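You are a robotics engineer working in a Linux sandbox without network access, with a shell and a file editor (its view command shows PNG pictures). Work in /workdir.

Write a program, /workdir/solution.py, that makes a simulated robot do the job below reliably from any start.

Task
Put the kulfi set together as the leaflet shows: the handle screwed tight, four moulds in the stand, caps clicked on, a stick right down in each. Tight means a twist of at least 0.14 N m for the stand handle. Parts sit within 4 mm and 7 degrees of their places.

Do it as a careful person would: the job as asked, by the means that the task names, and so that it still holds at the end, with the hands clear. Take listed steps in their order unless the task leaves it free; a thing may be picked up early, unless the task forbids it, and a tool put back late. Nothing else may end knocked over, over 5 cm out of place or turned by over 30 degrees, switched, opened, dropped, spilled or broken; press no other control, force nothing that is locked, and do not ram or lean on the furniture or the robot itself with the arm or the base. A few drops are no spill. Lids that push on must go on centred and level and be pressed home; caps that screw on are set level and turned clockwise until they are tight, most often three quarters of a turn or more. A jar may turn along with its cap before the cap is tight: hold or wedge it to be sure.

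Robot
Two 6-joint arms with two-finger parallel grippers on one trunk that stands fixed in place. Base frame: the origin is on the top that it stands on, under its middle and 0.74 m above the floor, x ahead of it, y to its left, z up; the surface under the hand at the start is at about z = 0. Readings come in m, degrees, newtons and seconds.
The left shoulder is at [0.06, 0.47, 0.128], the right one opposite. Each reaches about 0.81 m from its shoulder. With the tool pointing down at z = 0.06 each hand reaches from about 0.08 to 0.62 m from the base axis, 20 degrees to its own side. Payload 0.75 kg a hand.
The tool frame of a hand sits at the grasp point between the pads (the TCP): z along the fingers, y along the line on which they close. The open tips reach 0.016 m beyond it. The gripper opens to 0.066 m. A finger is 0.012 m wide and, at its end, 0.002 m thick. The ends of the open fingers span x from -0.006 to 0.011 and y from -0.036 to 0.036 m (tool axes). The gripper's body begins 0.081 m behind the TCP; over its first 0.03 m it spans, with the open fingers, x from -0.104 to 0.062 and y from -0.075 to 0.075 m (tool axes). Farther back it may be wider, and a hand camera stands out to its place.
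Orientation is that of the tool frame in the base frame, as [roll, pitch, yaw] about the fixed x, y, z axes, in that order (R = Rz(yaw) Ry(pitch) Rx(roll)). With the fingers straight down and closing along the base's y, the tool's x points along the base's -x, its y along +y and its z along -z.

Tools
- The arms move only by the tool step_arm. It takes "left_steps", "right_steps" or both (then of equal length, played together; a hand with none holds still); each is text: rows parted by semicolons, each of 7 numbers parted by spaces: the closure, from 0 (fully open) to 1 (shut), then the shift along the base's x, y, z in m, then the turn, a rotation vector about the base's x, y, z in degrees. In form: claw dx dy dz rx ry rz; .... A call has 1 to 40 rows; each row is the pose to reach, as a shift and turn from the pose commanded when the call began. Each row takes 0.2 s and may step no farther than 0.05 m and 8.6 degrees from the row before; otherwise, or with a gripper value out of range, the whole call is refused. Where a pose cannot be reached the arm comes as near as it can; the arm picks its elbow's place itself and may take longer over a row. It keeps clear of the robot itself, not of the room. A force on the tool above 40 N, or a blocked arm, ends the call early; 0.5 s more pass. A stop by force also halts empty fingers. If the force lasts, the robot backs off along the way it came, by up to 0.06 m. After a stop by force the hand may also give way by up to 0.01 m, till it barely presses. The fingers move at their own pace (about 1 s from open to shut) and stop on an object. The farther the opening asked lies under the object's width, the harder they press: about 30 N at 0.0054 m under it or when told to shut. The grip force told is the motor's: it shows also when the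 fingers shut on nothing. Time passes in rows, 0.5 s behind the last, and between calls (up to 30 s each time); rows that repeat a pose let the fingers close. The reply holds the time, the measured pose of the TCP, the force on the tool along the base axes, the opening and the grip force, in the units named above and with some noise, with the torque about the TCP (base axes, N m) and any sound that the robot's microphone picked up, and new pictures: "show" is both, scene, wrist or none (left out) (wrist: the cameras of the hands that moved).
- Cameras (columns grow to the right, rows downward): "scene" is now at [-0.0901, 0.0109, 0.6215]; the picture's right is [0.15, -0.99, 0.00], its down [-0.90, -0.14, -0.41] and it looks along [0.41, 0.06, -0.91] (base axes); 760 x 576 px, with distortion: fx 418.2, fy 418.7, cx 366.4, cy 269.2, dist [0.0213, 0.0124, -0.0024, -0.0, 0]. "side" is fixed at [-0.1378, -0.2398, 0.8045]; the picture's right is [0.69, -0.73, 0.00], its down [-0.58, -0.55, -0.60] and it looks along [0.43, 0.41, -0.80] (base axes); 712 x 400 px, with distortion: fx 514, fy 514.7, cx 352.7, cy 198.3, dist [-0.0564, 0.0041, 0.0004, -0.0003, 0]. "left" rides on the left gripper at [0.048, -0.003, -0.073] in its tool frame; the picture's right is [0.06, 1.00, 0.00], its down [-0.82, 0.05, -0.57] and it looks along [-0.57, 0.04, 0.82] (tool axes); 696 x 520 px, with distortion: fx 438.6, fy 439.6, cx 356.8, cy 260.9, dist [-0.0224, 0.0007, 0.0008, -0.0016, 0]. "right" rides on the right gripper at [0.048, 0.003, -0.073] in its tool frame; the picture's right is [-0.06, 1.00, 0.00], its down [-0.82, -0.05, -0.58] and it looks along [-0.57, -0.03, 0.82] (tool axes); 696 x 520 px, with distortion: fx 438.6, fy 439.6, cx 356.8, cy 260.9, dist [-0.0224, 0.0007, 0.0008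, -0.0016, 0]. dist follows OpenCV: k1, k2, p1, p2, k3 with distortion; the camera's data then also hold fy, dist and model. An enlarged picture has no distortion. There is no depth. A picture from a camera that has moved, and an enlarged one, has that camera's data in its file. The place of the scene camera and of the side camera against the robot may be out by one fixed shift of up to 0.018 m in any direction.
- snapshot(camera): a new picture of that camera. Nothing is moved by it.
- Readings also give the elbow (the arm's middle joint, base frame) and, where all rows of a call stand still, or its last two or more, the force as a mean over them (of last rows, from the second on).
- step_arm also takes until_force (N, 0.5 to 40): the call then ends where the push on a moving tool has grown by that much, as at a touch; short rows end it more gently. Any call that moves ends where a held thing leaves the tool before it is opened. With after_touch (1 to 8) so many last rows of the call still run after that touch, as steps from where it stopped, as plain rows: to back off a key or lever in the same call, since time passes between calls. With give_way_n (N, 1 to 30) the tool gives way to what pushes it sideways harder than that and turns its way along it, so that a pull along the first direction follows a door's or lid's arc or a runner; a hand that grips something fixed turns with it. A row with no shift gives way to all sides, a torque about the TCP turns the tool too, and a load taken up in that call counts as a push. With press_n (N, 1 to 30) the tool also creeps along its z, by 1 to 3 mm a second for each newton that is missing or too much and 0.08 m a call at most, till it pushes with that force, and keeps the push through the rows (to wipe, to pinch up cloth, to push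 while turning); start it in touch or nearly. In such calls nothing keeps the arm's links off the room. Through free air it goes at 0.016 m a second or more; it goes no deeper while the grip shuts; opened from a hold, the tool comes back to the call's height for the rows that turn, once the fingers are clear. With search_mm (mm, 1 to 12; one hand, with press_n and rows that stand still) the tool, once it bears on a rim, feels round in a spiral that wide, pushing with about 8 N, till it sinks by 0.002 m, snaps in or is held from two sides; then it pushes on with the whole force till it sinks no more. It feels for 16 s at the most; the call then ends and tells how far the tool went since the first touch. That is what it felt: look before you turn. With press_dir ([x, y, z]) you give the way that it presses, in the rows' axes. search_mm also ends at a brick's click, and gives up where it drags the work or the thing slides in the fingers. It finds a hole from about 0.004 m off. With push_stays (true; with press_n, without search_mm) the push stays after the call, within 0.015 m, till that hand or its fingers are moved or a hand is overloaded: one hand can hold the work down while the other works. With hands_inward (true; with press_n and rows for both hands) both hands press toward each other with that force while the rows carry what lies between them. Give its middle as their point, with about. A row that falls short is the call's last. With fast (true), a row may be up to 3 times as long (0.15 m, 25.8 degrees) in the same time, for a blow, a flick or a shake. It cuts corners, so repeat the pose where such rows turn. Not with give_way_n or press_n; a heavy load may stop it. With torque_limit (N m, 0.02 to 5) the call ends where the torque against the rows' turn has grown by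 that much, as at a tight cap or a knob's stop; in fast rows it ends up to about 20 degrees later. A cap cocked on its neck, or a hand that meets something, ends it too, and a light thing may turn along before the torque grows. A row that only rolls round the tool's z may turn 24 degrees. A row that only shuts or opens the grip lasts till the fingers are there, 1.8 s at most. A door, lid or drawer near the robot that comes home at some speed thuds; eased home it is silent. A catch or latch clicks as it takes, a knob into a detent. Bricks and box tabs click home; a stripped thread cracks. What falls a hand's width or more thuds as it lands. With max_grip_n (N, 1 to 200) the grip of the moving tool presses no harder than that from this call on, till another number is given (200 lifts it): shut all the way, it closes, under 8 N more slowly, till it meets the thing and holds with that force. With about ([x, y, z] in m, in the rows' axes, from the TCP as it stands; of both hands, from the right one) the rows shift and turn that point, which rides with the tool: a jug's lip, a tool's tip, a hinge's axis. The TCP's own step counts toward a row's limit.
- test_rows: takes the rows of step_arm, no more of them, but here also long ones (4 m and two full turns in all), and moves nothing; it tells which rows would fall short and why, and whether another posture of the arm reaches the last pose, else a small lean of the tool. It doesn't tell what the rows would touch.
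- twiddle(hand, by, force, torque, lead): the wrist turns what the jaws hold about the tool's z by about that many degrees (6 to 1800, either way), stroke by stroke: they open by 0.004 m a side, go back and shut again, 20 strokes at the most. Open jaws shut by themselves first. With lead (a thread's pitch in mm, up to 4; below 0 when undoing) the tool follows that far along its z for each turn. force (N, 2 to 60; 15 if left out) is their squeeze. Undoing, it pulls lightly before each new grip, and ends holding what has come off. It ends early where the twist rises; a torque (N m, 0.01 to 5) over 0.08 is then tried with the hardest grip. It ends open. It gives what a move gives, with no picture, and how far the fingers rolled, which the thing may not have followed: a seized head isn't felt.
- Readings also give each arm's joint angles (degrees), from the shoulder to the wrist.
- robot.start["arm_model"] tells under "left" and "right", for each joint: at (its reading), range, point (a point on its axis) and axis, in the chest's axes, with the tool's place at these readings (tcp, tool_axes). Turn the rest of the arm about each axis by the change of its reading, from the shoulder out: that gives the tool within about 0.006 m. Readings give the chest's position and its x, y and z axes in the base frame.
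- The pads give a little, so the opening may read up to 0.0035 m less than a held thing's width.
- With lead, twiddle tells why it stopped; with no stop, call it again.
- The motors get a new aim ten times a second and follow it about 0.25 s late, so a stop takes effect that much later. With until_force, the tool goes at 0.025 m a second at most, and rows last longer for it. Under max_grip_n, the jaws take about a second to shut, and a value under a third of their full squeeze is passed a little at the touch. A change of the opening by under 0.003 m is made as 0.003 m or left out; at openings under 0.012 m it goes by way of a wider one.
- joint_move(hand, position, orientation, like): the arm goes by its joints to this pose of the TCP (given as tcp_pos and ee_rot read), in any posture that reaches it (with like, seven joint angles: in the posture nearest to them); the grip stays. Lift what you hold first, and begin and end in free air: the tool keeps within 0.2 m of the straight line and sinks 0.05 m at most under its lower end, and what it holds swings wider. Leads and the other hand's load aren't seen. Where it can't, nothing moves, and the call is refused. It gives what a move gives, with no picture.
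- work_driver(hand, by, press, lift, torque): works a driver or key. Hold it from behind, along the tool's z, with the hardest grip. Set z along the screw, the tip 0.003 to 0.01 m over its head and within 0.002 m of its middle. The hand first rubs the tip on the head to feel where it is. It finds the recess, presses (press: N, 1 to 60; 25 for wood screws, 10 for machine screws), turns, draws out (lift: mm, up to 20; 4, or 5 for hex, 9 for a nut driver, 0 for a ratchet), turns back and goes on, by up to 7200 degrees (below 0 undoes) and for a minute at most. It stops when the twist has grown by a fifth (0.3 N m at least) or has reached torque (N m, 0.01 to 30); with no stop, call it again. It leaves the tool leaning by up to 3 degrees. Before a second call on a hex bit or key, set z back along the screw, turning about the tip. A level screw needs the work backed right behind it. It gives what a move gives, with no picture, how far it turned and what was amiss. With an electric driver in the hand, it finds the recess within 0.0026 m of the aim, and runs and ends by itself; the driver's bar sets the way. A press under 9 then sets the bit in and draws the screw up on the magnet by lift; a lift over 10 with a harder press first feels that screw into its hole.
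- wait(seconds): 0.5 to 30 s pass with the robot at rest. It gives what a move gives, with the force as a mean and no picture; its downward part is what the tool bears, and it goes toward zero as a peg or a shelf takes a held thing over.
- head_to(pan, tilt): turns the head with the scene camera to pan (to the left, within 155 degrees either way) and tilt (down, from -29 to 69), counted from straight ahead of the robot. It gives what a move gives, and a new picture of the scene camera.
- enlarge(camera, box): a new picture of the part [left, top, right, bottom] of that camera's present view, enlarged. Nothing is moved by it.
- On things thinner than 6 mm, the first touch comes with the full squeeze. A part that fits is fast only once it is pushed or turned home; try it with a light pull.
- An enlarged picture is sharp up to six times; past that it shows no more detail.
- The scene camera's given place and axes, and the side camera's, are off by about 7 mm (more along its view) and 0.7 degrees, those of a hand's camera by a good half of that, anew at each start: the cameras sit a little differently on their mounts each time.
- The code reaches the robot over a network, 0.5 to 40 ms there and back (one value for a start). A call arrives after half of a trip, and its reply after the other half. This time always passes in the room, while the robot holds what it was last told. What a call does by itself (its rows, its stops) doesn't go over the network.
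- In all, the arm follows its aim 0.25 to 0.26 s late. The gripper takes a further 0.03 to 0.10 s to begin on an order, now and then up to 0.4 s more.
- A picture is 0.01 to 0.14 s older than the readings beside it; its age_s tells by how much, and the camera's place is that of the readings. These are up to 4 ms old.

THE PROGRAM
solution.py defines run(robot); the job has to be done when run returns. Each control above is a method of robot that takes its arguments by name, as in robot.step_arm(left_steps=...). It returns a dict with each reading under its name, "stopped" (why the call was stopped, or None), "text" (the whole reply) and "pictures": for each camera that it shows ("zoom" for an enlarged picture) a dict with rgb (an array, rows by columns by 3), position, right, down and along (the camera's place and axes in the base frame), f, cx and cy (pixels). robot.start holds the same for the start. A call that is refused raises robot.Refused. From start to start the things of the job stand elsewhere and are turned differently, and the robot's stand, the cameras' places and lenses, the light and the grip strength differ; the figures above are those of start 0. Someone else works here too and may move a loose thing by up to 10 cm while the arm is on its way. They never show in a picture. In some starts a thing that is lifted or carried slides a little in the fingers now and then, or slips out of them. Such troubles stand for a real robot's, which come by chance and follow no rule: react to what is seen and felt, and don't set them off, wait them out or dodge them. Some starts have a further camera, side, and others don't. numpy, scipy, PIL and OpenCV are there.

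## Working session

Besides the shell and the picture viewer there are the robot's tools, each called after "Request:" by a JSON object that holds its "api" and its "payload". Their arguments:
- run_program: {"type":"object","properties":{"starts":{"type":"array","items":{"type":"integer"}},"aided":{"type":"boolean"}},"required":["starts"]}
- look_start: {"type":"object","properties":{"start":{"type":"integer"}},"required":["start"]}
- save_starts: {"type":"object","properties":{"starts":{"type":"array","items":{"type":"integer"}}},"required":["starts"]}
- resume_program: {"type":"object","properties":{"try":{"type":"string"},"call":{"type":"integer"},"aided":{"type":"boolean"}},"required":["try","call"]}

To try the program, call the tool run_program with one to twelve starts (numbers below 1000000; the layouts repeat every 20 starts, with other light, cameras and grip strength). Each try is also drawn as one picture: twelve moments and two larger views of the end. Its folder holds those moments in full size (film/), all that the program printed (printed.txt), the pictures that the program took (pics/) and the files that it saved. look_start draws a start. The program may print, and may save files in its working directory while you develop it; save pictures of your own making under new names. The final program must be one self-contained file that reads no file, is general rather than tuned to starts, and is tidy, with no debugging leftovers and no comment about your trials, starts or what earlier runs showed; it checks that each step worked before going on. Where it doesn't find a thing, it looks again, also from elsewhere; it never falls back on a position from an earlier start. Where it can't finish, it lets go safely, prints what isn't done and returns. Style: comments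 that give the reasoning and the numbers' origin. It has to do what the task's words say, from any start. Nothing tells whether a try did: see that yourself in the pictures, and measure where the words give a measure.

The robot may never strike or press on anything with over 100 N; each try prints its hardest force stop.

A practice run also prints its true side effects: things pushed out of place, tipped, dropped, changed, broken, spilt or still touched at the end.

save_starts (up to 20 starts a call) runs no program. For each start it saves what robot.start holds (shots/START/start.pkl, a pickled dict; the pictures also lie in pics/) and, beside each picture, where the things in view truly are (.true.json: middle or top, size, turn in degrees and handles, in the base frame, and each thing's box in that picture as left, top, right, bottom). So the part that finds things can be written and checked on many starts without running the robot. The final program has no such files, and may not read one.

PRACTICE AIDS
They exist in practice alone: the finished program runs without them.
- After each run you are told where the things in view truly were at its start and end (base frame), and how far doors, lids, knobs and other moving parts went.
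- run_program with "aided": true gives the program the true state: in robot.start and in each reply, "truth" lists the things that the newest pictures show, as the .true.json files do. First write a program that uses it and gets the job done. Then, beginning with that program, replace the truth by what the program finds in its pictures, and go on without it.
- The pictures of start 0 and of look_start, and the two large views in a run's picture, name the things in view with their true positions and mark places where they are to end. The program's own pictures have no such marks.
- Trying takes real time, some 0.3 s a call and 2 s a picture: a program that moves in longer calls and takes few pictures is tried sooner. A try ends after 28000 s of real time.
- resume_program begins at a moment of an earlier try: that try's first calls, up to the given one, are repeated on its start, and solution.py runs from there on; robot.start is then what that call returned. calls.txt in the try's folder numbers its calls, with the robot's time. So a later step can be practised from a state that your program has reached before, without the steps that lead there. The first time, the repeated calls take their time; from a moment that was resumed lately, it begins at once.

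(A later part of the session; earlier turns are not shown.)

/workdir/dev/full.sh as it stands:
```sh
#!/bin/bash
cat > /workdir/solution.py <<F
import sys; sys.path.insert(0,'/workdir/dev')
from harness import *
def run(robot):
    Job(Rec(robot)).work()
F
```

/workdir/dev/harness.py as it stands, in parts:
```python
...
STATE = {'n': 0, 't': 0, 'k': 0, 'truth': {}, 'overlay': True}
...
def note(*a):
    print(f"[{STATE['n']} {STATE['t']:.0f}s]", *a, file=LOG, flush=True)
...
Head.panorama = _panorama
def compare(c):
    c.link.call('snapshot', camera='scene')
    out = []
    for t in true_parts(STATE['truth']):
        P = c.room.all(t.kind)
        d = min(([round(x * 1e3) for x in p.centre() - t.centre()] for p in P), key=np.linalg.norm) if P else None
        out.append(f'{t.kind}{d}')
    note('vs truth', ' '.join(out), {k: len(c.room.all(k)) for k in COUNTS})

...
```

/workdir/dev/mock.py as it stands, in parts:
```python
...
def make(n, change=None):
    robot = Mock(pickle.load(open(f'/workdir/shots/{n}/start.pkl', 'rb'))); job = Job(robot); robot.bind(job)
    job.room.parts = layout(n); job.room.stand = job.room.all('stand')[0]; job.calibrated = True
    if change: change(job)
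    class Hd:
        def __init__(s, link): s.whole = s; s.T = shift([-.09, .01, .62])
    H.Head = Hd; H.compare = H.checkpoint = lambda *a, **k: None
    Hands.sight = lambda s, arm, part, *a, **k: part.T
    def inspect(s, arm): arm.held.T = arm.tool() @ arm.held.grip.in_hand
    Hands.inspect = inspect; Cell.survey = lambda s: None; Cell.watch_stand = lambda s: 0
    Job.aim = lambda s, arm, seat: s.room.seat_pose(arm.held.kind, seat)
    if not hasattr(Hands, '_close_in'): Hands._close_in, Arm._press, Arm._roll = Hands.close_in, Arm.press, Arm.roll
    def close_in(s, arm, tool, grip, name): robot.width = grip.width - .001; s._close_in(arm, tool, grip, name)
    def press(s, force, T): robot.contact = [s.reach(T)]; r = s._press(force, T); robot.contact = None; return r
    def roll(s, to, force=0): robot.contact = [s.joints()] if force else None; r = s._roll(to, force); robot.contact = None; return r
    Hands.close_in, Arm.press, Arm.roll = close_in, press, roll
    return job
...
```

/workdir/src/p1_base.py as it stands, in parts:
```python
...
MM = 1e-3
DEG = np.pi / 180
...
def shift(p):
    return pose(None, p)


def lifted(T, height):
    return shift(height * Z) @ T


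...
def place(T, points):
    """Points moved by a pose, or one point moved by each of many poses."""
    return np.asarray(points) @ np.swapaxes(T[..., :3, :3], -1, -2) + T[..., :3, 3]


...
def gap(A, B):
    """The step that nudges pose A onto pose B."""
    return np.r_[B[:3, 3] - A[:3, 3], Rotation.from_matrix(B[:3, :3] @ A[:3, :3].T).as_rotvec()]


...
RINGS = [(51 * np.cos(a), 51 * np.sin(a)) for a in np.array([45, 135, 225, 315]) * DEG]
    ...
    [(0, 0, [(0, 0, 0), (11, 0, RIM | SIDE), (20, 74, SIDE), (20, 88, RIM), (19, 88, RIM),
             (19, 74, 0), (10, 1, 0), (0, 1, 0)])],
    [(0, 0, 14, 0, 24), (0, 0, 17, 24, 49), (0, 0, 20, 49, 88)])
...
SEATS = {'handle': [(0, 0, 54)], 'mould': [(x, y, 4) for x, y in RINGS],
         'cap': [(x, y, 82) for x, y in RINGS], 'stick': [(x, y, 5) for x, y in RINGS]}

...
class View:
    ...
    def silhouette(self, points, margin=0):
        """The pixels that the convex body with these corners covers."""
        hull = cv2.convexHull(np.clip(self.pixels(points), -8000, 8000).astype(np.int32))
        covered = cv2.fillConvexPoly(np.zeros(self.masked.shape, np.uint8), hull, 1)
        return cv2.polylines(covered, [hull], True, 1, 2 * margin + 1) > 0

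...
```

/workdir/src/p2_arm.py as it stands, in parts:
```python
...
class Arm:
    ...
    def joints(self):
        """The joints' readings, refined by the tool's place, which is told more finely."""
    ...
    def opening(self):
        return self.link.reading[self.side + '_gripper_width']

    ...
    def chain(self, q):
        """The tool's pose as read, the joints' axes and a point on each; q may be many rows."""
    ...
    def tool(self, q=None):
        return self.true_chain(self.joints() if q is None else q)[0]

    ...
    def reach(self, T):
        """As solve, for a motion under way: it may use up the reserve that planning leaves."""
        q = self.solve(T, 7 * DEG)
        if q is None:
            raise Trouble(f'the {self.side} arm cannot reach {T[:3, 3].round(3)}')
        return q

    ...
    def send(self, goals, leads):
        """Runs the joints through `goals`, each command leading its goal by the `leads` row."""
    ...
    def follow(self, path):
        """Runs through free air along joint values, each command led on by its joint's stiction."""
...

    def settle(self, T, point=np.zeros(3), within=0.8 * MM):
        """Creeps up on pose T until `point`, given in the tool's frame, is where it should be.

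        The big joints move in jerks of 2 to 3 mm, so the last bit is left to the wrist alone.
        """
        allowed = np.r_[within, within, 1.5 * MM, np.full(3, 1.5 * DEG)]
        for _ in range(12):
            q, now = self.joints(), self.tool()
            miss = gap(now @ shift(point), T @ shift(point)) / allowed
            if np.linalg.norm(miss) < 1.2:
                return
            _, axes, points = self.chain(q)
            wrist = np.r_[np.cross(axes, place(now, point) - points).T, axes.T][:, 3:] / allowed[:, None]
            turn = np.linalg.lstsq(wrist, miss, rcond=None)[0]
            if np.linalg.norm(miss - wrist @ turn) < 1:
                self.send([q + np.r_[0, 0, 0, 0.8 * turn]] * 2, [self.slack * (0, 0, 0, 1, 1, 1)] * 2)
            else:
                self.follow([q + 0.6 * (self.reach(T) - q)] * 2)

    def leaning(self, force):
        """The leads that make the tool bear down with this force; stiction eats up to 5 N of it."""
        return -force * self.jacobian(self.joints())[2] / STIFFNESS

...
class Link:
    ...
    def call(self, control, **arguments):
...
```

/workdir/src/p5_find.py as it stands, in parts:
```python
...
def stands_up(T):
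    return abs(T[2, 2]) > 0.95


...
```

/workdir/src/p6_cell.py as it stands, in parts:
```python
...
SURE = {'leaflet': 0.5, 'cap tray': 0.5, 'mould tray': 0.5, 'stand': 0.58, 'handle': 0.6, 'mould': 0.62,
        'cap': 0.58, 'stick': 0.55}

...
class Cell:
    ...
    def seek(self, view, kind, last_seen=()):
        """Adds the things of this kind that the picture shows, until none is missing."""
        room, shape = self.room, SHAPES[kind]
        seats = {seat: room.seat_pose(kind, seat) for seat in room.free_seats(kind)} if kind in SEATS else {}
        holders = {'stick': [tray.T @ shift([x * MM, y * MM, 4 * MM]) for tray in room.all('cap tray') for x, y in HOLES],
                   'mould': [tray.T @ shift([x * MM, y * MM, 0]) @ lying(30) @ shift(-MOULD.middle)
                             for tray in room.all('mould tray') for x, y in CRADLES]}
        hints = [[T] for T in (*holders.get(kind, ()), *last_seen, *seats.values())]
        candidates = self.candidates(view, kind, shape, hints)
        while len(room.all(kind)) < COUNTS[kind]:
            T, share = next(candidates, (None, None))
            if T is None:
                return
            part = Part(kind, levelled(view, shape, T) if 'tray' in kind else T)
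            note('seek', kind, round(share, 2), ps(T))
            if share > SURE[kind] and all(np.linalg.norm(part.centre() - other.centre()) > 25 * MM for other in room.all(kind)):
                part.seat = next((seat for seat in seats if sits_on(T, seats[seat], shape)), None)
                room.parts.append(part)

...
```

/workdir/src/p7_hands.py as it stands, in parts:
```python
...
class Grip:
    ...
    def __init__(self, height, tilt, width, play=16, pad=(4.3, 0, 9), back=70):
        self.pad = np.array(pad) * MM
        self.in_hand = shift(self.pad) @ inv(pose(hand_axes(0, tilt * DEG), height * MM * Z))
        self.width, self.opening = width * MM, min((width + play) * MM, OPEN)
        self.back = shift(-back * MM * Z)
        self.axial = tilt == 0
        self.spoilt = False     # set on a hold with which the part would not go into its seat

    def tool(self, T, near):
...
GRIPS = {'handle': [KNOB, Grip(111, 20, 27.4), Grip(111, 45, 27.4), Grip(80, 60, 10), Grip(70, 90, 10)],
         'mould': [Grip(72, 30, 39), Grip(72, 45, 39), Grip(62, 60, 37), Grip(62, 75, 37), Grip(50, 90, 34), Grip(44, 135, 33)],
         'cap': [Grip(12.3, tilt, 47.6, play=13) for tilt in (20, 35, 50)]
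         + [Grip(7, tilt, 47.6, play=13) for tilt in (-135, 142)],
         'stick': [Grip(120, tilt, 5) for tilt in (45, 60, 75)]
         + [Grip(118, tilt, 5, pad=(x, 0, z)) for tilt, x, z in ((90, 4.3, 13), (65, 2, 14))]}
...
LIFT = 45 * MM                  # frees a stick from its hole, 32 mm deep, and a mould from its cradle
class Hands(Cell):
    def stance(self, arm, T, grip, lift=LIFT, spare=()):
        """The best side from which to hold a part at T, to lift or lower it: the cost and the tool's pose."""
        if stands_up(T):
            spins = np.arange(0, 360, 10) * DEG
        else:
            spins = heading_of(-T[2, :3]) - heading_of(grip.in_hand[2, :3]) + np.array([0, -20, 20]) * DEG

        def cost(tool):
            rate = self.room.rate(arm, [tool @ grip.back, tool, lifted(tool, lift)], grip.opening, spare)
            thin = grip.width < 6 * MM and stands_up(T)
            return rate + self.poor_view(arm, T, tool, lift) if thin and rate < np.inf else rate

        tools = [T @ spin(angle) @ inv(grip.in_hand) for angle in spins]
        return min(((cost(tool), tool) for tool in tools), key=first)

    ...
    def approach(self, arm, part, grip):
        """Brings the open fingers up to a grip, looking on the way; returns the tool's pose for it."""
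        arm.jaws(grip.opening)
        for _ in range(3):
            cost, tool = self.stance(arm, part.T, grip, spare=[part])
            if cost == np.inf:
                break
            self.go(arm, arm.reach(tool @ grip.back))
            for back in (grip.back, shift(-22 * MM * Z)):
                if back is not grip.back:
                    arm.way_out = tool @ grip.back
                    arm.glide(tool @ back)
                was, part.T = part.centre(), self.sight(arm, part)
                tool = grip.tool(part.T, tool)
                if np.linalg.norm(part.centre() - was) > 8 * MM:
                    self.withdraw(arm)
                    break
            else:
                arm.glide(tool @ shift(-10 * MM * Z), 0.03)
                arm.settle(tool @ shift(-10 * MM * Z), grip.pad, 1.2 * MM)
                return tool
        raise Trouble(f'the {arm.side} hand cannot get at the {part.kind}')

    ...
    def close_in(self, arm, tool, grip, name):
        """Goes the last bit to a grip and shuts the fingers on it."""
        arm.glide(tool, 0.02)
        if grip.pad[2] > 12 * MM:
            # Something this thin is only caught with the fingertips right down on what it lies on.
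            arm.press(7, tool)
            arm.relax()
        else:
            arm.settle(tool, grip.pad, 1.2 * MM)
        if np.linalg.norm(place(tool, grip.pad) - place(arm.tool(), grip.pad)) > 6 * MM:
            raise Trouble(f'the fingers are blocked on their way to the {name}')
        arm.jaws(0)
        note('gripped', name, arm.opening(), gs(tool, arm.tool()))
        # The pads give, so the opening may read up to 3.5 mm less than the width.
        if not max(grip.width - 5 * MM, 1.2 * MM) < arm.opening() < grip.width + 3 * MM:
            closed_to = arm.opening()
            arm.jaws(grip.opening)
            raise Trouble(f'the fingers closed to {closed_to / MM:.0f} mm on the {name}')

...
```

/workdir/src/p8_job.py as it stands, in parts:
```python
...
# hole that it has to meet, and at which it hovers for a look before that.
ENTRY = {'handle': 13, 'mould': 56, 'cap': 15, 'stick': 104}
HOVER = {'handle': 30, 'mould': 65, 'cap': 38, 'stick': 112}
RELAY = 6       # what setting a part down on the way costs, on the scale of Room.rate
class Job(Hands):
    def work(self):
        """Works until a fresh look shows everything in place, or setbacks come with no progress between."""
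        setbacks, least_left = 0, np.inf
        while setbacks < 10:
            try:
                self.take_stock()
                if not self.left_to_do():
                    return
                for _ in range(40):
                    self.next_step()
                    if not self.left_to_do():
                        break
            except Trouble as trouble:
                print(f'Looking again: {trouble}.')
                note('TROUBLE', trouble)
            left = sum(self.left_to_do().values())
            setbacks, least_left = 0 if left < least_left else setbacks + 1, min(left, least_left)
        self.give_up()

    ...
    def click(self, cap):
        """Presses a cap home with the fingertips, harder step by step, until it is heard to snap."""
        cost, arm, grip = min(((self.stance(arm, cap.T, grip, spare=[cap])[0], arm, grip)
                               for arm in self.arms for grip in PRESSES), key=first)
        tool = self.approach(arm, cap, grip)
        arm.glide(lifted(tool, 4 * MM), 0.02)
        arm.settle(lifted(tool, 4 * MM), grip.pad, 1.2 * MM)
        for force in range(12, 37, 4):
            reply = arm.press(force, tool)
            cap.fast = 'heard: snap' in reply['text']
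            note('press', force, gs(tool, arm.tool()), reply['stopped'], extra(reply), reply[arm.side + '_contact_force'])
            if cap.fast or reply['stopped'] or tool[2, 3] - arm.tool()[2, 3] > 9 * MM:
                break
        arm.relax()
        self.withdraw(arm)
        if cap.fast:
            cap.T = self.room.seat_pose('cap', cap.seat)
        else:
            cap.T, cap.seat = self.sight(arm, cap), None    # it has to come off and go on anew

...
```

```bash
cd /workdir && python - <<'E'
p='src/p2_arm.py'; s=open(p).read()
old=s[s.index("    def settle("):s.index("    def leaning(")]
new='''    def settle(self, T, point=np.zeros(3), depth=2.5 * MM):
        """Creeps up on pose T until `point`, given in the tool's frame, is where it should be.

        The big joints move in jerks of 2 to 3 mm, so the last bit is left to the wrist alone. The wrist
        jerks too, by about 1 mm, so the demand is eased with every try.
        """
        allowed = np.r_[1 * MM, 1 * MM, depth, np.full(3, 1.5 * DEG)]
        for enough in np.linspace(1.2, 2.6, 12):
            q, now = self.joints(), self.tool()
            miss = gap(now @ shift(point), T @ shift(point)) / allowed
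            if np.linalg.norm(miss) < enough:
                return
            _, axes, points = self.chain(q)
            wrist = np.r_[np.cross(axes, place(now, point) - points).T, axes.T][:, 3:] / allowed[:, None]
            turn = np.linalg.lstsq(wrist, miss, rcond=None)[0]
            if np.linalg.norm(miss - wrist @ turn) < enough - 0.2:
                self.send([q + np.r_[0, 0, 0, 0.7 * turn]] * 2, [self.slack * (0, 0, 0, 1, 1, 1)] * 2)
            else:
                self.follow([q + 0.6 * (self.reach(T) - q)] * 2)

'''
s=s.replace(old,new); open(p,'w').write(s)
p='src/p7_hands.py'; s=open(p).read()
s=s.replace("arm.settle(tool @ shift(-10 * MM * Z), grip.pad, 1.2 * MM)","arm.settle(tool @ shift(-10 * MM * Z), grip.pad)")
s=s.replace("arm.settle(tool, grip.pad, 1.2 * MM)","arm.settle(tool, grip.pad, 1.5 * MM)")
open(p,'w').write(s)
p='src/p8_job.py'; s=open(p).read()
s=s.replace("arm.settle(lifted(tool, 4 * MM), grip.pad, 1.2 * MM)","arm.settle(lifted(tool, 4 * MM), grip.pad)")
s=s.replace("'cap': 15, 'stick': 104}","'cap': 15, 'stick': 101}").replace("'cap': 38, 'stick': 112}","'cap': 38, 'stick': 109}")
s=s.replace("""                note('TROUBLE', trouble)
""","""                note('TROUBLE', trouble); tell_truth(self)
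""")
open(p,'w').write(s)
p='src/p1_base.py'; s=open(p).read()
s=s.replace("'stick': [(x, y, 5) for x, y in RINGS]}","'stick': [(x, y, 8.4) for x, y in RINGS]}").replace("(19, 74, 0), (10, 1, 0), (0, 1, 0)])]","(19, 74, 0), (10.4, 4.4, 0), (0, 4.4, 0)])]")
open(p,'w').write(s)
p='src/p6_cell.py'; s=open(p).read()
s=s.replace("""            if share > SURE[kind] and all(""","""            if kind == 'stick' and not stands_up(T) and (view.changed & view.silhouette(place(T, shape.skin))).sum() < 0.5 * view.silhouette(place(T, shape.skin)).sum():
                continue
            if share > SURE[kind] and all(""")
s=s.replace("'cap': 0.58, 'stick': 0.55}","'cap': 0.58, 'stick': 0.65}")
open(p,'w').write(s)
p='dev/harness.py'; s=open(p).read()
s+='''
def tell_truth(c):
    c.link.call('snapshot', camera='scene')
    note('truth', [(t['name'].split()[-1], [round(x * 1e3) for x in t['centre']], t['tilt'], t['yaw']) for t in STATE['truth']], [a.opening() for a in c.arms])
'''
s=s.replace("def compare(c):\n    c.link.call('snapshot', camera='scene')\n","def compare(c):\n    c.link.call('snapshot', camera='scene'); pickle.dump(STATE['truth'], open(f\"truth{STATE['n']}.pkl\", 'wb'))\n")
open(p,'w').write(s)
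p='dev/mock.py'; s=open(p).read()
s=s.replace("H.compare = H.checkpoint =","H.compare = H.checkpoint = H.tell_truth =")
open(p,'w').write(s)
E
dev/full.sh; (python dev/mock.py 4 5 6 7 9 10 11 12 > /tmp/m0.txt 2>&1 &) ; timeout 570 python dev/mock.py 1 13 14 15 17 18 19 > /tmp/m1.txt 2>&1; cat /tmp/m0.txt /tmp/m1.txt
```

```text
4 [0.31 0.06] 81s cpu 676s 384 h6.9R20>T h0.7L0>0 m2.4L75>3 m2.5L60>2 m8.1L90>T m1.1R45>0 m8.2L90>T m1.1R45>1 c1.9R20>0 c2.2R35>1 c2.4L20>2 c2.8R35>3 s0.5R45>0 s0.7R45>1 s0.9R45>3 s1.5L65>2
5 [0.36 0.19] 69s cpu 631s 369 h6.7R45>T h0.4L0>0 m2.5L75>3 m2.6L60>1 m3.2L75>2 m9.8L90>T m2.7R60>0 c2.0L20>3 c2.1L20>1 c2.3L20>2 c4.0R50>0 s0.7L45>3 s0.9L45>2 s1.4L65>0 s5.6L60>1
6 [0.32 0.05] 70s cpu 621s 362 h7.1R20>T h0.9L0>0 m2.4L75>2 m2.5L60>1 m3.6L75>3 m8.3L90>T m0.9R45>0 c1.9R20>3 c2.1R35>0 c2.4L20>2 c3.2L20>1 s0.5R45>3 s0.6R45>0 s1.0R45>2 s2.0L65>1
7 [0.37 0.06] 67s cpu 647s 367 h7.7R20>T h1.5L0>0 m2.4L75>3 m2.5L75>2 m2.9L75>1 m7.9L90>T m1.0R45>0 c2.0R20>3 c2.2R35>0 c2.5L20>2 c4.0L35>1 s0.5R45>3 s0.6R45>0 s1.0R60>2 s3.8L65>1
9 [0.36 0.1 ] 71s cpu 599s 346 h7.0R20>T h0.7L0>0 m2.4L75>3 m2.5L75>2 m3.4L75>1 m8.2L90>T m1.3R45>0 c2.2R35>3 c2.2L20>1 c2.6L20>2 c2.8R50>0 s0.6R60>3 s0.8R60>0 s1.1L60>2 s1.3L65>1
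10 [0.31 0.05] 89s cpu 657s 365 h7.1R45>T h0.8L0>0 m2.4L75>2 m2.5L60>1 m8.1L90>T m0.8R45>0 m8.2L90>T m0.8R45>3 c1.9R20>3 c2.1R35>0 c2.4L20>1 c2.9R35>2 s0.5R45>3 s0.6R45>0 s0.8R45>2 s1.5L65>1
11 [ 0.36 -0.06] 69s cpu 603s 361 h1.2R0>0 m2.5L75>2 m3.2L60>1 m6.3L60>3 m8.1L90>T m0.7R45>0 c1.8R20>3 c2.0R35>0 c2.1R35>2 c4.4L50>1 s0.4R45>3 s0.5R45>0 s0.7R45>2 s2.4R45>1
1 [0.32 0.19] 80s cpu 643s 366 h6.7R45>T h0.3L0>0 m2.6L60>3 m2.7L60>1 m3.3L75>2 m9.3L90>T m2.2R45>0 c2.0L20>1 c2.0L20>3 c2.2L20>2 c3.4R50>0 s0.7L45>3 s0.8L45>2 s1.2R65>0 s6.6L45>1
13 [0.25 0.03] 78s cpu 624s 351 h3.2R0>0 m2.4L60>1 m2.7L60>2 m8.6L60>T m0.6R30>0 m8.9L75>T m0.7R30>3 c1.8R20>3 c2.0R35>0 c2.7R20>2 c3.0L35>1 s0.6R45>0 s2.8R45>1 s5.5R45>3 s9.6R45>2
14 [0.32 0.17] 70s cpu 640s 372 h6.7R45>T h0.3L0>0 m2.5L75>3 m2.5L60>1 m2.9L60>2 m8.8L90>T m1.8R45>0 c2.0L20>1 c2.0L20>3 c2.2L20>2 c3.1R50>0 s0.7L45>3 s0.8L45>2 s1.1R65>0 s5.3L45>1
15 [0.3  0.06] 86s cpu 676s 371 h6.9R45>T h0.6L0>0 m2.4L75>2 m2.5L60>1 m8.1L90>T m0.8R45>3 m8.5L90>T m1.3R45>0 c1.9R20>3 c2.2R35>0 c2.4L20>1 c2.7R35>2 s0.5R45>3 s0.6R45>0 s0.9R45>2 s1.5L65>1
17 [0.37 0.09] 77s cpu 652s 373 h7.1R20>T h0.9L0>0 m2.4L75>3 m2.5L75>2 m4.0L60>1 m8.1L90>T m1.1R45>0 c2.1R35>3 c2.5R35>0 c2.6L35>1 c3.0L35>2 s0.6R45>3 s0.8R60>0 s1.2R60>2 s3.3L65>1
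18 [0.35 0.05] 77s cpu 679s 376 DRAG h7.8R20>T h1.6L0>0 m2.4L75>2 m2.8L60>1 m3.9L75>3 m8.1L90>T m1.0R45>0 c1.9R20>3 c2.1R35>0 c3.0L35>1 c3.5R35>2 s0.5R45>3 s0.6R45>0 s1.0R45>2 s4.6L75>1
19 [0.3  0.07] 84s cpu 665s 382 h6.9R45>T h0.5L0>0 m2.5L75>2 m2.5L60>1 m3.1L75>3 m8.2L90>T m0.9R45>0 c1.9R20>3 c2.1R35>0 c2.4L20>1 c2.9L35>2 s0.5R45>3 s0.6R45>0 s1.1R45>2 s2.7L65>1
```

```bash
cd /workdir && python - <<'E'
p='src/p7_hands.py'; s=open(p).read()
s=s.replace("""        self.axial = tilt == 0
""","""        self.axial = tilt == 0
        self.by_tips = pad[2] > 12
""")
s=s.replace("""        if stands_up(T):
            spins = np.arange(0, 360, 10) * DEG
""","""        if stands_up(T) and grip in GRIPS['stick'] and grip.by_tips and lift == LIFT:
            return np.inf, None
        if stands_up(T):
            spins = np.arange(0, 360, 10) * DEG
""")
s=s.replace("if grip.pad[2] > 12 * MM:","if grip.by_tips:")
open(p,'w').write(s)
E
sleep 60; (python dev/mock.py 4 5 > /tmp/m0.txt 2>&1 &) ; python dev/mock.py 13 7; cat /tmp/m0.txt
```

```text
13 [0.25 0.03] 78s cpu 624s 351 h3.2R0>0 m2.4L60>1 m2.7L60>2 m8.6L60>T m0.6R30>0 m8.9L75>T m0.7R30>3 c1.8R20>3 c2.0R35>0 c2.7R20>2 c3.0L35>1 s0.6R45>0 s2.8R45>1 s5.5R45>3 s9.6R45>2
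7 [0.37 0.06] 69s cpu 646s 365 h7.7R20>T h1.5L0>0 m2.4L75>3 m2.5L75>2 m2.9L75>1 m7.9L90>T m1.0R45>0 c2.0R20>3 c2.2R35>0 c2.5L20>2 c4.0L35>1 s0.5R45>3 s0.6R45>0 s1.0R60>2 s4.0L75>1
4 [0.31 0.06] 81s cpu 673s 382 h6.9R20>T h0.7L0>0 m2.4L75>3 m2.5L60>2 m8.1L90>T m1.1R45>0 m8.2L90>T m1.1R45>1 c1.9R20>0 c2.2R35>1 c2.4L20>2 c2.8R35>3 s0.5R45>0 s0.7R45>1 s0.9R45>3 s1.6L60>2
```

Request:
{"api": "run_program", "payload": {"starts": [101,103,104,105,107,111,113,118], "aided": true}}

```text
start 101: the program ran to its end; ended at 924 s after 616 calls; force stops 0; side effects: none; picture: runs/022_start101/film.png
truly, at the start (base frame, m): kulfi stand middle [0.315, 0.189, 0.032], turned -89.0 degrees; kulfi mould middle [0.246, 0.425, 0.03], turned -90.0 degrees; kulfi stick middle [0.212, -0.13, 0.072], turned -89.0 degrees; kulfi mould middle [0.246, 0.345, 0.03], turned -90.0 degrees; kulfi stick middle [0.256, -0.131, 0.072], turned -89.0 degrees; kulfi mould middle [0.374, 0.425, 0.03], turned -90.0 degrees; kulfi stick middle [0.3, -0.129, 0.072], turned -89.0 degrees; kulfi mould middle [0.374, 0.345, 0.03], turned -90.0 degrees; kulfi stick middle [0.347, -0.129, 0.072], turned -89.0 degrees; mould cap middle [0.212, 0.005, 0.015], turned -89.0 degrees; mould cap middle [0.275, -0.049, 0.015], turned -89.0 degrees; mould cap middle [0.336, 0.006, 0.015], turned -89.0 degrees; mould cap middle [0.399, -0.048, 0.015], turned -89.0 degrees; stand handle middle [0.405, -0.128, 0.065], turned -89.0 degrees; cap tray middle [0.306, -0.064, 0.018], turned -89.0 degrees; kulfi leaflet middle [0.568, 0.081, 0.133], turned -93.0 degrees
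truly, at the end (base frame, m): kulfi stand middle [0.31, 0.19, 0.032], turned -131.0 degrees; kulfi mould middle [0.362, 0.194, 0.048], turned 147.0 degrees; kulfi stick middle [0.211, -0.13, 0.072], turned -89.0 degrees; kulfi mould middle [0.307, 0.24, 0.051], turned 143.0 degrees; kulfi stick middle [0.256, -0.13, 0.072], turned -89.0 degrees; kulfi mould middle [0.259, 0.185, 0.048], turned -71.0 degrees; kulfi stick middle [0.299, -0.129, 0.072], turned -89.0 degrees; kulfi mould middle [0.313, 0.14, 0.048], turned -51.0 degrees; kulfi stick middle [0.346, -0.129, 0.072], turned -89.0 degrees; mould cap middle [0.212, 0.005, 0.015], turned -89.0 degrees; mould cap middle [0.306, 0.23, 0.096], turned -177.0 degrees; mould cap middle [0.259, 0.185, 0.093], turned 21.0 degrees; mould cap middle [0.398, -0.048, 0.015], turned -89.0 degrees; stand handle middle [0.31, 0.19, 0.115], turned -120.0 degrees; mould tray middle [0.31, 0.385, 0.013], turned -90.0 degrees
Looking again: the cap is not where it was.
Looking again: the cap sits askew.
Looking again: no hand can bring a mould to the stand.
Looking again: no hand can bring a mould to the stand.
Looking again: no hand can bring a mould to the stand.
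Looking again: no hand can bring a mould to the stand.
Looking again: no hand can bring a mould to the stand.
Looking again: no hand can bring a mould to the stand.
Looking again: no hand can bring a mould to the stand.
Looking again: no hand can bring a mould to the stand.
Looking again: no hand can bring a mould to the stand.
Not done: 1 x mould, 3 x cap, 4 x stick

start 103: the program crashed; ended at 757 s after 464 calls; force stops 0; side effects: none; picture: runs/022_start103/film.png
truly, at the start (base frame, m): kulfi stand middle [0.301, 0.069, 0.032], turned -103.0 degrees; kulfi mould middle [0.246, 0.325, 0.03], turned -90.0 degrees; kulfi stick middle [0.215, -0.23, 0.072], turned -90.0 degrees; kulfi mould middle [0.246, 0.245, 0.03], turned -90.0 degrees; kulfi stick middle [0.26, -0.232, 0.072], turned -90.0 degrees; kulfi mould middle [0.374, 0.325, 0.03], turned -90.0 degrees; kulfi stick middle [0.303, -0.23, 0.072], turned -90.0 degrees; kulfi mould middle [0.374, 0.245, 0.03], turned -90.0 degrees; kulfi stick middle [0.35, -0.23, 0.072], turned -90.0 degrees; mould cap middle [0.217, -0.095, 0.015], turned -90.0 degrees; mould cap middle [0.279, -0.15, 0.015], turned -90.0 degrees; mould cap middle [0.341, -0.095, 0.015], turned -90.0 degrees; mould cap middle [0.403, -0.15, 0.015], turned -90.0 degrees; stand handle middle [0.408, -0.23, 0.065], turned -90.0 degrees; cap tray middle [0.31, -0.165, 0.018], turned -90.0 degrees; mould tray middle [0.31, 0.285, 0.013], turned -90.0 degrees
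truly, at the end (base frame, m): kulfi stand middle [0.304, 0.068, 0.032], turned -120.0 degrees; kulfi mould middle [0.254, 0.055, 0.048], turned -107.0 degrees; kulfi stick middle [0.215, -0.23, 0.072], turned -90.0 degrees; kulfi mould middle [0.354, 0.083, 0.048], turned 151.0 degrees; kulfi stick middle [0.26, -0.232, 0.072], turned -90.0 degrees; kulfi mould middle [0.291, 0.118, 0.048], turned -110.0 degrees; kulfi stick middle [0.303, -0.23, 0.072], turned -90.0 degrees; kulfi mould middle [0.317, 0.019, 0.048], turned 17.0 degrees; kulfi stick middle [0.35, -0.23, 0.072], turned -90.0 degrees; mould cap middle [0.291, 0.118, 0.093], turned -142.0 degrees; mould cap middle [0.254, 0.055, 0.093], turned -41.0 degrees; mould cap middle [0.317, 0.019, 0.093], turned -119.0 degrees; mould cap middle [0.403, -0.15, 0.015], turned -90.0 degrees; stand handle middle [0.304, 0.068, 0.115], turned -75.0 degrees; mould tray middle [0.31, 0.285, 0.013], turned -90.0 degrees; roti cloth middle [0.156, 0.781, 0.013], its own corners [[0.08, 0.786, 0.001], [0.156, 0.828, 0.001], [0.282, 0.832, 0.001], [0.169, 0.731, 0.001]], 30% lying open
Looking again: no hand can bring a cap to the stand.
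Looking again: no hand can bring a cap to the stand.
Traceback (most recent call last):
  File "/workdir/src/p8_job.py", line 24, in work
    self.next_step()
    ~~~~~~~~~~~~~~^^
  File "/workdir/src/p8_job.py", line 87, in next_step
    self.bring(kind)
    ~~~~~~~~~~^^^^^^
  File "/workdir/src/p8_job.py", line 150, in bring
    raise Trouble(f'no hand can bring a {kind} to the stand')
harness.Trouble: no hand can bring a cap to the stand

During handling of the above exception, another exception occurred:

Traceback (most recent call last):
  File "solution.py", line 4, in run
    Job(Rec(robot)).work()
    ~~~~~~~~~~~~~~~~~~~~^^
  File "/workdir/src/p8_job.py", line 29, in work
    note('TROUBLE', trouble); tell_truth(self)
                              ~~~~~~~~~~^^^^^^
  File "/workdir/dev/harness.py", line 85, in tell_truth
    note('truth', [(t['name'].split()[-1], [round(x * 1e3) for x in t['centre']], t['tilt'], t['yaw']) for t in STATE['truth']], [a.opening() for a in c.arms])
                                                                                  ~^^^^^^^^
KeyError: 'tilt'

start 104: the program ran to its end; ended at 1092 s after 664 calls; force stops 0; side effects: none; picture: runs/022_start104/film.png
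truly, at the start (base frame, m): kulfi stand middle [0.311, 0.062, 0.032], turned -169.0 degrees; kulfi mould middle [0.246, 0.325, 0.03], turned -90.0 degrees; kulfi stick middle [0.215, -0.23, 0.072], turned -90.0 degrees; kulfi mould middle [0.246, 0.245, 0.03], turned -90.0 degrees; kulfi stick middle [0.259, -0.232, 0.072], turned -90.0 degrees; kulfi mould middle [0.374, 0.325, 0.03], turned -90.0 degrees; kulfi stick middle [0.303, -0.23, 0.072], turned -90.0 degrees; kulfi mould middle [0.374, 0.245, 0.03], turned -90.0 degrees; kulfi stick middle [0.35, -0.23, 0.072], turned -90.0 degrees; mould cap middle [0.217, -0.095, 0.015], turned -90.0 degrees; mould cap middle [0.279, -0.15, 0.015], turned -90.0 degrees; mould cap middle [0.341, -0.095, 0.015], turned -90.0 degrees; mould cap middle [0.403, -0.15, 0.015], turned -90.0 degrees; stand handle middle [0.408, -0.23, 0.065], turned -90.0 degrees; cap tray middle [0.31, -0.165, 0.018], turned -90.0 degrees; mould tray middle [0.31, 0.285, 0.013], turned -90.0 degrees
truly, at the end (base frame, m): kulfi stand middle [0.306, 0.067, 0.032], turned -176.0 degrees; kulfi mould middle [0.339, 0.105, 0.048], turned 164.0 degrees; kulfi stick middle [0.339, 0.106, 0.076], turned -103.0 degrees; kulfi mould middle [0.268, 0.101, 0.048], turned -91.0 degrees; kulfi stick middle [0.267, 0.1, 0.075], turned -168.0 degrees; kulfi mould middle [0.273, 0.028, 0.048], turned -73.0 degrees; kulfi stick middle [0.345, 0.034, 0.076], turned -107.0 degrees; kulfi mould middle [0.345, 0.034, 0.048], turned 34.0 degrees; kulfi stick middle [0.273, 0.028, 0.076], turned -65.0 degrees; mould cap middle [0.345, 0.034, 0.093], turned -137.0 degrees; mould cap middle [0.273, 0.028, 0.093], turned 5.0 degrees; mould cap middle [0.339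, 0.105, 0.093], turned -124.0 degrees; mould cap middle [0.268, 0.101, 0.093], turned -43.0 degrees; stand handle middle [0.306, 0.067, 0.115], turned -104.0 degrees; mould tray middle [0.31, 0.285, 0.013], turned -90.0 degrees; roti cloth middle [0.156, 0.781, 0.013], its own corners [[0.08, 0.786, 0.001], [0.156, 0.828, 0.001], [0.282, 0.832, 0.001], [0.169, 0.73, 0.001]], 30% lying open
Looking again: the left arm finds no free way.

start 105: the program ran to its end; ended at 955 s after 607 calls; force stops 0; side effects: none; picture: runs/022_start105/film.png
truly, at the start (base frame, m): kulfi stand middle [0.358, 0.186, 0.032], turned -89.0 degrees; kulfi mould middle [0.296, 0.425, 0.03], turned -90.0 degrees; kulfi stick middle [0.265, -0.13, 0.072], turned -90.0 degrees; kulfi mould middle [0.296, 0.345, 0.03], turned -90.0 degrees; kulfi stick middle [0.31, -0.132, 0.072], turned -90.0 degrees; kulfi mould middle [0.424, 0.425, 0.03], turned -90.0 degrees; kulfi stick middle [0.353, -0.13, 0.072], turned -90.0 degrees; kulfi mould middle [0.424, 0.345, 0.03], turned -90.0 degrees; kulfi stick middle [0.4, -0.13, 0.072], turned -90.0 degrees; mould cap middle [0.267, 0.005, 0.015], turned -90.0 degrees; mould cap middle [0.329, -0.05, 0.015], turned -90.0 degrees; mould cap middle [0.391, 0.005, 0.015], turned -90.0 degrees; mould cap middle [0.453, -0.05, 0.015], turned -90.0 degrees; stand handle middle [0.458, -0.13, 0.065], turned -90.0 degrees; mould tray middle [0.36, 0.385, 0.013], turned -90.0 degrees; cap tray middle [0.36, -0.065, 0.018], turned -90.0 degrees
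truly, at the end (base frame, m): kulfi stand middle [0.353, 0.189, 0.032], turned -113.0 degrees; kulfi mould middle [0.4, 0.209, 0.048], turned 163.0 degrees; kulfi stick middle [0.307, 0.17, 0.075], turned -40.0 degrees; kulfi mould middle [0.307, 0.17, 0.048], turned -83.0 degrees; kulfi stick middle [0.333, 0.236, 0.075], turned -133.0 degrees; kulfi mould middle [0.333, 0.236, 0.048], turned 170.0 degrees; kulfi stick middle [0.4, 0.209, 0.076], turned -162.0 degrees; kulfi mould middle [0.372, 0.142, 0.048], turned -40.0 degrees; kulfi stick middle [0.373, 0.142, 0.076], turned -93.0 degrees; mould cap middle [0.333, 0.236, 0.093], turned -49.0 degrees; mould cap middle [0.4, 0.209, 0.093], turned -162.0 degrees; mould cap middle [0.307, 0.17, 0.093], turned -6.0 degrees; mould cap middle [0.372, 0.142, 0.093], turned 11.0 degrees; stand handle middle [0.353, 0.189, 0.115], turned -91.0 degrees; mould tray middle [0.36, 0.385, 0.013], turned -90.0 degrees

start 107: the program crashed; ended at 920 s after 555 calls; force stops 0; side effects: kulfi cap3 is still touched; picture: runs/022_start107/film.png
truly, at the start (base frame, m): kulfi stand middle [0.366, 0.058, 0.032], turned -99.0 degrees; kulfi mould middle [0.296, 0.325, 0.03], turned -90.0 degrees; kulfi stick middle [0.265, -0.23, 0.072], turned -90.0 degrees; kulfi mould middle [0.296, 0.245, 0.03], turned -90.0 degrees; kulfi stick middle [0.31, -0.232, 0.072], turned -90.0 degrees; kulfi mould middle [0.424, 0.325, 0.03], turned -90.0 degrees; kulfi stick middle [0.353, -0.23, 0.072], turned -90.0 degrees; kulfi mould middle [0.424, 0.245, 0.03], turned -90.0 degrees; kulfi stick middle [0.4, -0.23, 0.072], turned -90.0 degrees; mould cap middle [0.267, -0.095, 0.015], turned -90.0 degrees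; mould cap middle [0.329, -0.15, 0.015], turned -90.0 degrees; mould cap middle [0.391, -0.095, 0.015], turned -90.0 degrees; mould cap middle [0.453, -0.15, 0.015], turned -90.0 degrees; stand handle middle [0.458, -0.23, 0.065], turned -90.0 degrees; cap tray middle [0.36, -0.165, 0.018], turned -90.0 degrees; mould tray middle [0.36, 0.285, 0.013], turned -90.0 degrees
truly, at the end (base frame, m): kulfi stand middle [0.365, 0.059, 0.032], turned -110.0 degrees; kulfi mould middle [0.317, 0.038, 0.048], turned -109.0 degrees; kulfi stick middle [0.265, -0.23, 0.072], turned -90.0 degrees; kulfi mould middle [0.344, 0.106, 0.048], turned 169.0 degrees; kulfi stick middle [0.31, -0.23, 0.072], turned -90.0 degrees; kulfi mould middle [0.277, 0.523, 0.228], turned -83.0 degrees; kulfi stick middle [0.353, -0.23, 0.072], turned -90.0 degrees; kulfi mould middle [0.386, 0.014, 0.048], turned 36.0 degrees; kulfi stick middle [0.4, -0.23, 0.072], turned -90.0 degrees; mould cap middle [0.386, 0.014, 0.093], turned -126.0 degrees; mould cap middle [0.317, 0.038, 0.093], turned 1.0 degrees; mould cap middle [0.344, 0.106, 0.093], turned 173.0 degrees; mould cap middle [0.294, 0.527, 0.271], turned -35.0 degrees; stand handle middle [0.365, 0.059, 0.115], turned -10.0 degrees; mould tray middle [0.36, 0.285, 0.013], turned -90.0 degrees; roti cloth middle [0.206, 0.781, 0.013], its own corners [[0.13, 0.786, 0.001], [0.206, 0.828, 0.001], [0.332, 0.832, 0.001], [0.219, 0.731, 0.001]], 30% lying open
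Looking again: the left arm finds no free way.
Looking again: the mould is not where it was.
Looking again: the mould is not where it was.
Looking again: no hand can bring a cap to the stand.
Traceback (most recent call last):
  File "/workdir/src/p8_job.py", line 24, in work
    self.next_step()
    ~~~~~~~~~~~~~~^^
  File "/workdir/src/p8_job.py", line 77, in next_step
    self.bring(held.kind)
    ~~~~~~~~~~^^^^^^^^^^^
  File "/workdir/src/p8_job.py", line 150, in bring
    raise Trouble(f'no hand can bring a {kind} to the stand')
harness.Trouble: no hand can bring a cap to the stand

During handling of the above exception, another exception occurred:

Traceback (most recent call last):
  File "solution.py", line 4, in run
    Job(Rec(robot)).work()
    ~~~~~~~~~~~~~~~~~~~~^^
  File "/workdir/src/p8_job.py", line 29, in work
    note('TROUBLE', trouble); tell_truth(self)
                              ~~~~~~~~~~^^^^^^
  File "/workdir/dev/harness.py", line 85, in tell_truth
    note('truth', [(t['name'].split()[-1], [round(x * 1e3) for x in t['centre']], t['tilt'], t['yaw']) for t in STATE['truth']], [a.opening() for a in c.arms])
                                                                                  ~^^^^^^^^
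KeyError: 'tilt'

start 111: the program ran to its end; ended at 936 s after 593 calls; force stops 0; side effects: none; picture: runs/022_start111/film.png
truly, at the start (base frame, m): kulfi stand middle [0.36, -0.056, 0.032], turned -90.0 degrees; kulfi mould middle [0.292, 0.217, 0.03], turned -95.0 degrees; kulfi stick middle [0.265, -0.33, 0.072], turned -90.0 degrees; kulfi mould middle [0.285, 0.137, 0.03], turned -95.0 degrees; kulfi stick middle [0.31, -0.332, 0.072], turned -90.0 degrees; kulfi mould middle [0.42, 0.206, 0.03], turned -95.0 degrees; kulfi stick middle [0.353, -0.33, 0.072], turned -90.0 degrees; kulfi mould middle [0.412, 0.126, 0.03], turned -95.0 degrees; kulfi stick middle [0.4, -0.33, 0.072], turned -90.0 degrees; mould cap middle [0.267, -0.195, 0.015], turned -90.0 degrees; mould cap middle [0.329, -0.25, 0.015], turned -90.0 degrees; mould cap middle [0.391, -0.195, 0.015], turned -90.0 degrees; mould cap middle [0.453, -0.25, 0.015], turned -90.0 degrees; stand handle middle [0.458, -0.33, 0.065], turned -90.0 degrees; mould tray middle [0.352, 0.171, 0.013], turned -95.0 degrees; cap tray middle [0.36, -0.265, 0.018], turned -90.0 degrees
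truly, at the end (base frame, m): kulfi stand middle [0.359, -0.057, 0.032], turned -129.0 degrees; kulfi mould middle [0.355, -0.006, 0.048], turned 179.0 degrees; kulfi stick middle [0.41, -0.052, 0.076], turned 51.0 degrees; kulfi mould middle [0.308, -0.062, 0.048], turned -129.0 degrees; kulfi stick middle [0.355, -0.006, 0.076], turned -169.0 degrees; kulfi mould middle [0.41, -0.052, 0.048], turned 178.0 degrees; kulfi stick middle [0.307, -0.062, 0.076], turned -170.0 degrees; kulfi mould middle [0.364, -0.107, 0.048], turned 34.0 degrees; kulfi stick middle [0.364, -0.108, 0.076], turned -75.0 degrees; mould cap middle [0.355, -0.006, 0.093], turned 112.0 degrees; mould cap middle [0.308, -0.062, 0.093], turned -31.0 degrees; mould cap middle [0.364, -0.107, 0.093], turned -117.0 degrees; mould cap middle [0.41, -0.052, 0.093], turned 74.0 degrees; stand handle middle [0.359, -0.057, 0.115], turned -169.0 degrees; roti cloth middle [0.206, 0.681, 0.013], its own corners [[0.13, 0.686, 0.001], [0.206, 0.728, 0.001], [0.332, 0.732, 0.001], [0.219, 0.631, 0.001]], 30% lying open; cap tray middle [0.359, -0.265, 0.018], turned -90.0 degrees

start 113: the program ran to its end; ended at 1044 s after 627 calls; force stops 0; side effects: none; picture: runs/022_start113/film.png
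truly, at the start (base frame, m): kulfi stand middle [0.251, 0.028, 0.032], turned -80.0 degrees; kulfi mould middle [0.184, 0.273, 0.03], turned -84.0 degrees; kulfi stick middle [0.167, -0.291, 0.072], turned -87.0 degrees; kulfi mould middle [0.193, 0.193, 0.03], turned -84.0 degrees; kulfi stick middle [0.211, -0.289, 0.072], turned -87.0 degrees; kulfi mould middle [0.312, 0.286, 0.03], turned -84.0 degrees; kulfi stick middle [0.254, -0.285, 0.072], turned -87.0 degrees; kulfi mould middle [0.32, 0.207, 0.03], turned -84.0 degrees; kulfi stick middle [0.301, -0.282, 0.072], turned -87.0 degrees; mould cap middle [0.16, -0.156, 0.015], turned -87.0 degrees; mould cap middle [0.226, -0.207, 0.015], turned -87.0 degrees; mould cap middle [0.284, -0.148, 0.015], turned -87.0 degrees; mould cap middle [0.349, -0.199, 0.015], turned -87.0 degrees; stand handle middle [0.359, -0.279, 0.065], turned -87.0 degrees; kulfi leaflet middle [0.518, -0.113, 0.133], turned -91.0 degrees; cap tray middle [0.257, -0.22, 0.018], turned -87.0 degrees
truly, at the end (base frame, m): kulfi stand middle [0.243, 0.036, 0.032], turned -113.0 degrees; kulfi mould middle [0.224, 0.083, 0.048], turned -102.0 degrees; kulfi stick middle [0.224, 0.084, 0.076], turned -129.0 degrees; kulfi mould middle [0.195, 0.017, 0.048], turned -144.0 degrees; kulfi stick middle [0.29, 0.055, 0.075], turned -96.0 degrees; kulfi mould middle [0.29, 0.056, 0.048], turned 137.0 degrees; kulfi stick middle [0.194, 0.017, 0.076], turned -96.0 degrees; kulfi mould middle [0.262, -0.011, 0.048], turned 43.0 degrees; kulfi stick middle [0.263, -0.012, 0.076], turned -71.0 degrees; mould cap middle [0.29, 0.056, 0.093], turned -99.0 degrees; mould cap middle [0.224, 0.083, 0.093], turned -118.0 degrees; mould cap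 middle [0.262, -0.011, 0.093], turned -120.0 degrees; mould cap middle [0.195, 0.017, 0.093], turned -18.0 degrees; stand handle middle [0.243, 0.036, 0.115], turned -13.0 degrees; roti cloth middle [0.106, 0.731, 0.013], its own corners [[0.03, 0.736, 0.001], [0.106, 0.778, 0.001], [0.232, 0.782, 0.001], [0.119, 0.68, 0.001]], 30% lying open; cap tray middle [0.255, -0.22, 0.018], turned -87.0 degrees
Looking again: the left arm finds no free way.

start 118: the program ran to its end; ended at 1080 s after 643 calls; force stops 0; side effects: none; picture: runs/022_start118/film.png
truly, at the start (base frame, m): kulfi stand middle [0.351, 0.016, 0.032], turned -95.0 degrees; kulfi mould middle [0.296, 0.275, 0.03], turned -90.0 degrees; kulfi stick middle [0.265, -0.28, 0.072], turned -90.0 degrees; kulfi mould middle [0.296, 0.195, 0.03], turned -90.0 degrees; kulfi stick middle [0.31, -0.282, 0.072], turned -90.0 degrees; kulfi mould middle [0.424, 0.275, 0.03], turned -90.0 degrees; kulfi stick middle [0.353, -0.28, 0.072], turned -90.0 degrees; kulfi mould middle [0.424, 0.195, 0.03], turned -90.0 degrees; kulfi stick middle [0.4, -0.28, 0.072], turned -90.0 degrees; mould cap middle [0.267, -0.145, 0.015], turned -90.0 degrees; mould cap middle [0.329, -0.2, 0.015], turned -90.0 degrees; mould cap middle [0.391, -0.145, 0.015], turned -90.0 degrees; mould cap middle [0.453, -0.2, 0.015], turned -90.0 degrees; stand handle middle [0.458, -0.28, 0.065], turned -90.0 degrees; mould tray middle [0.36, 0.235, 0.013], turned -90.0 degrees; cap tray middle [0.36, -0.215, 0.018], turned -90.0 degrees
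truly, at the end (base frame, m): kulfi stand middle [0.327, 0.033, 0.032], turned -115.0 degrees; kulfi mould middle [0.28, 0.016, 0.048], turned -114.0 degrees; kulfi stick middle [0.375, 0.051, 0.076], turned -97.0 degrees; kulfi mould middle [0.31, 0.081, 0.048], turned 153.0 degrees; kulfi stick middle [0.31, 0.081, 0.076], turned -154.0 degrees; kulfi mould middle [0.375, 0.052, 0.048], turned 134.0 degrees; kulfi stick middle [0.279, 0.016, 0.076], turned -162.0 degrees; kulfi mould middle [0.345, -0.014, 0.048], turned -1.0 degrees; kulfi stick middle [0.345, -0.015, 0.076], turned -75.0 degrees; mould cap middle [0.31, 0.081, 0.093], turned -147.0 degrees; mould cap middle [0.345, -0.014, 0.093], turned 52.0 degrees; mould cap middle [0.28, 0.016, 0.093], turned -174.0 degrees; mould cap middle [0.375, 0.052, 0.093], turned 64.0 degrees; stand handle middle [0.327, 0.033, 0.115], turned 166.0 degrees; roti cloth middle [0.206, 0.731, 0.013], its own corners [[0.13, 0.736, 0.001], [0.206, 0.778, 0.001], [0.332, 0.782, 0.001], [0.219, 0.681, 0.001]], 30% lying open; cap tray middle [0.36, -0.215, 0.018], turned -90.0 degrees
```

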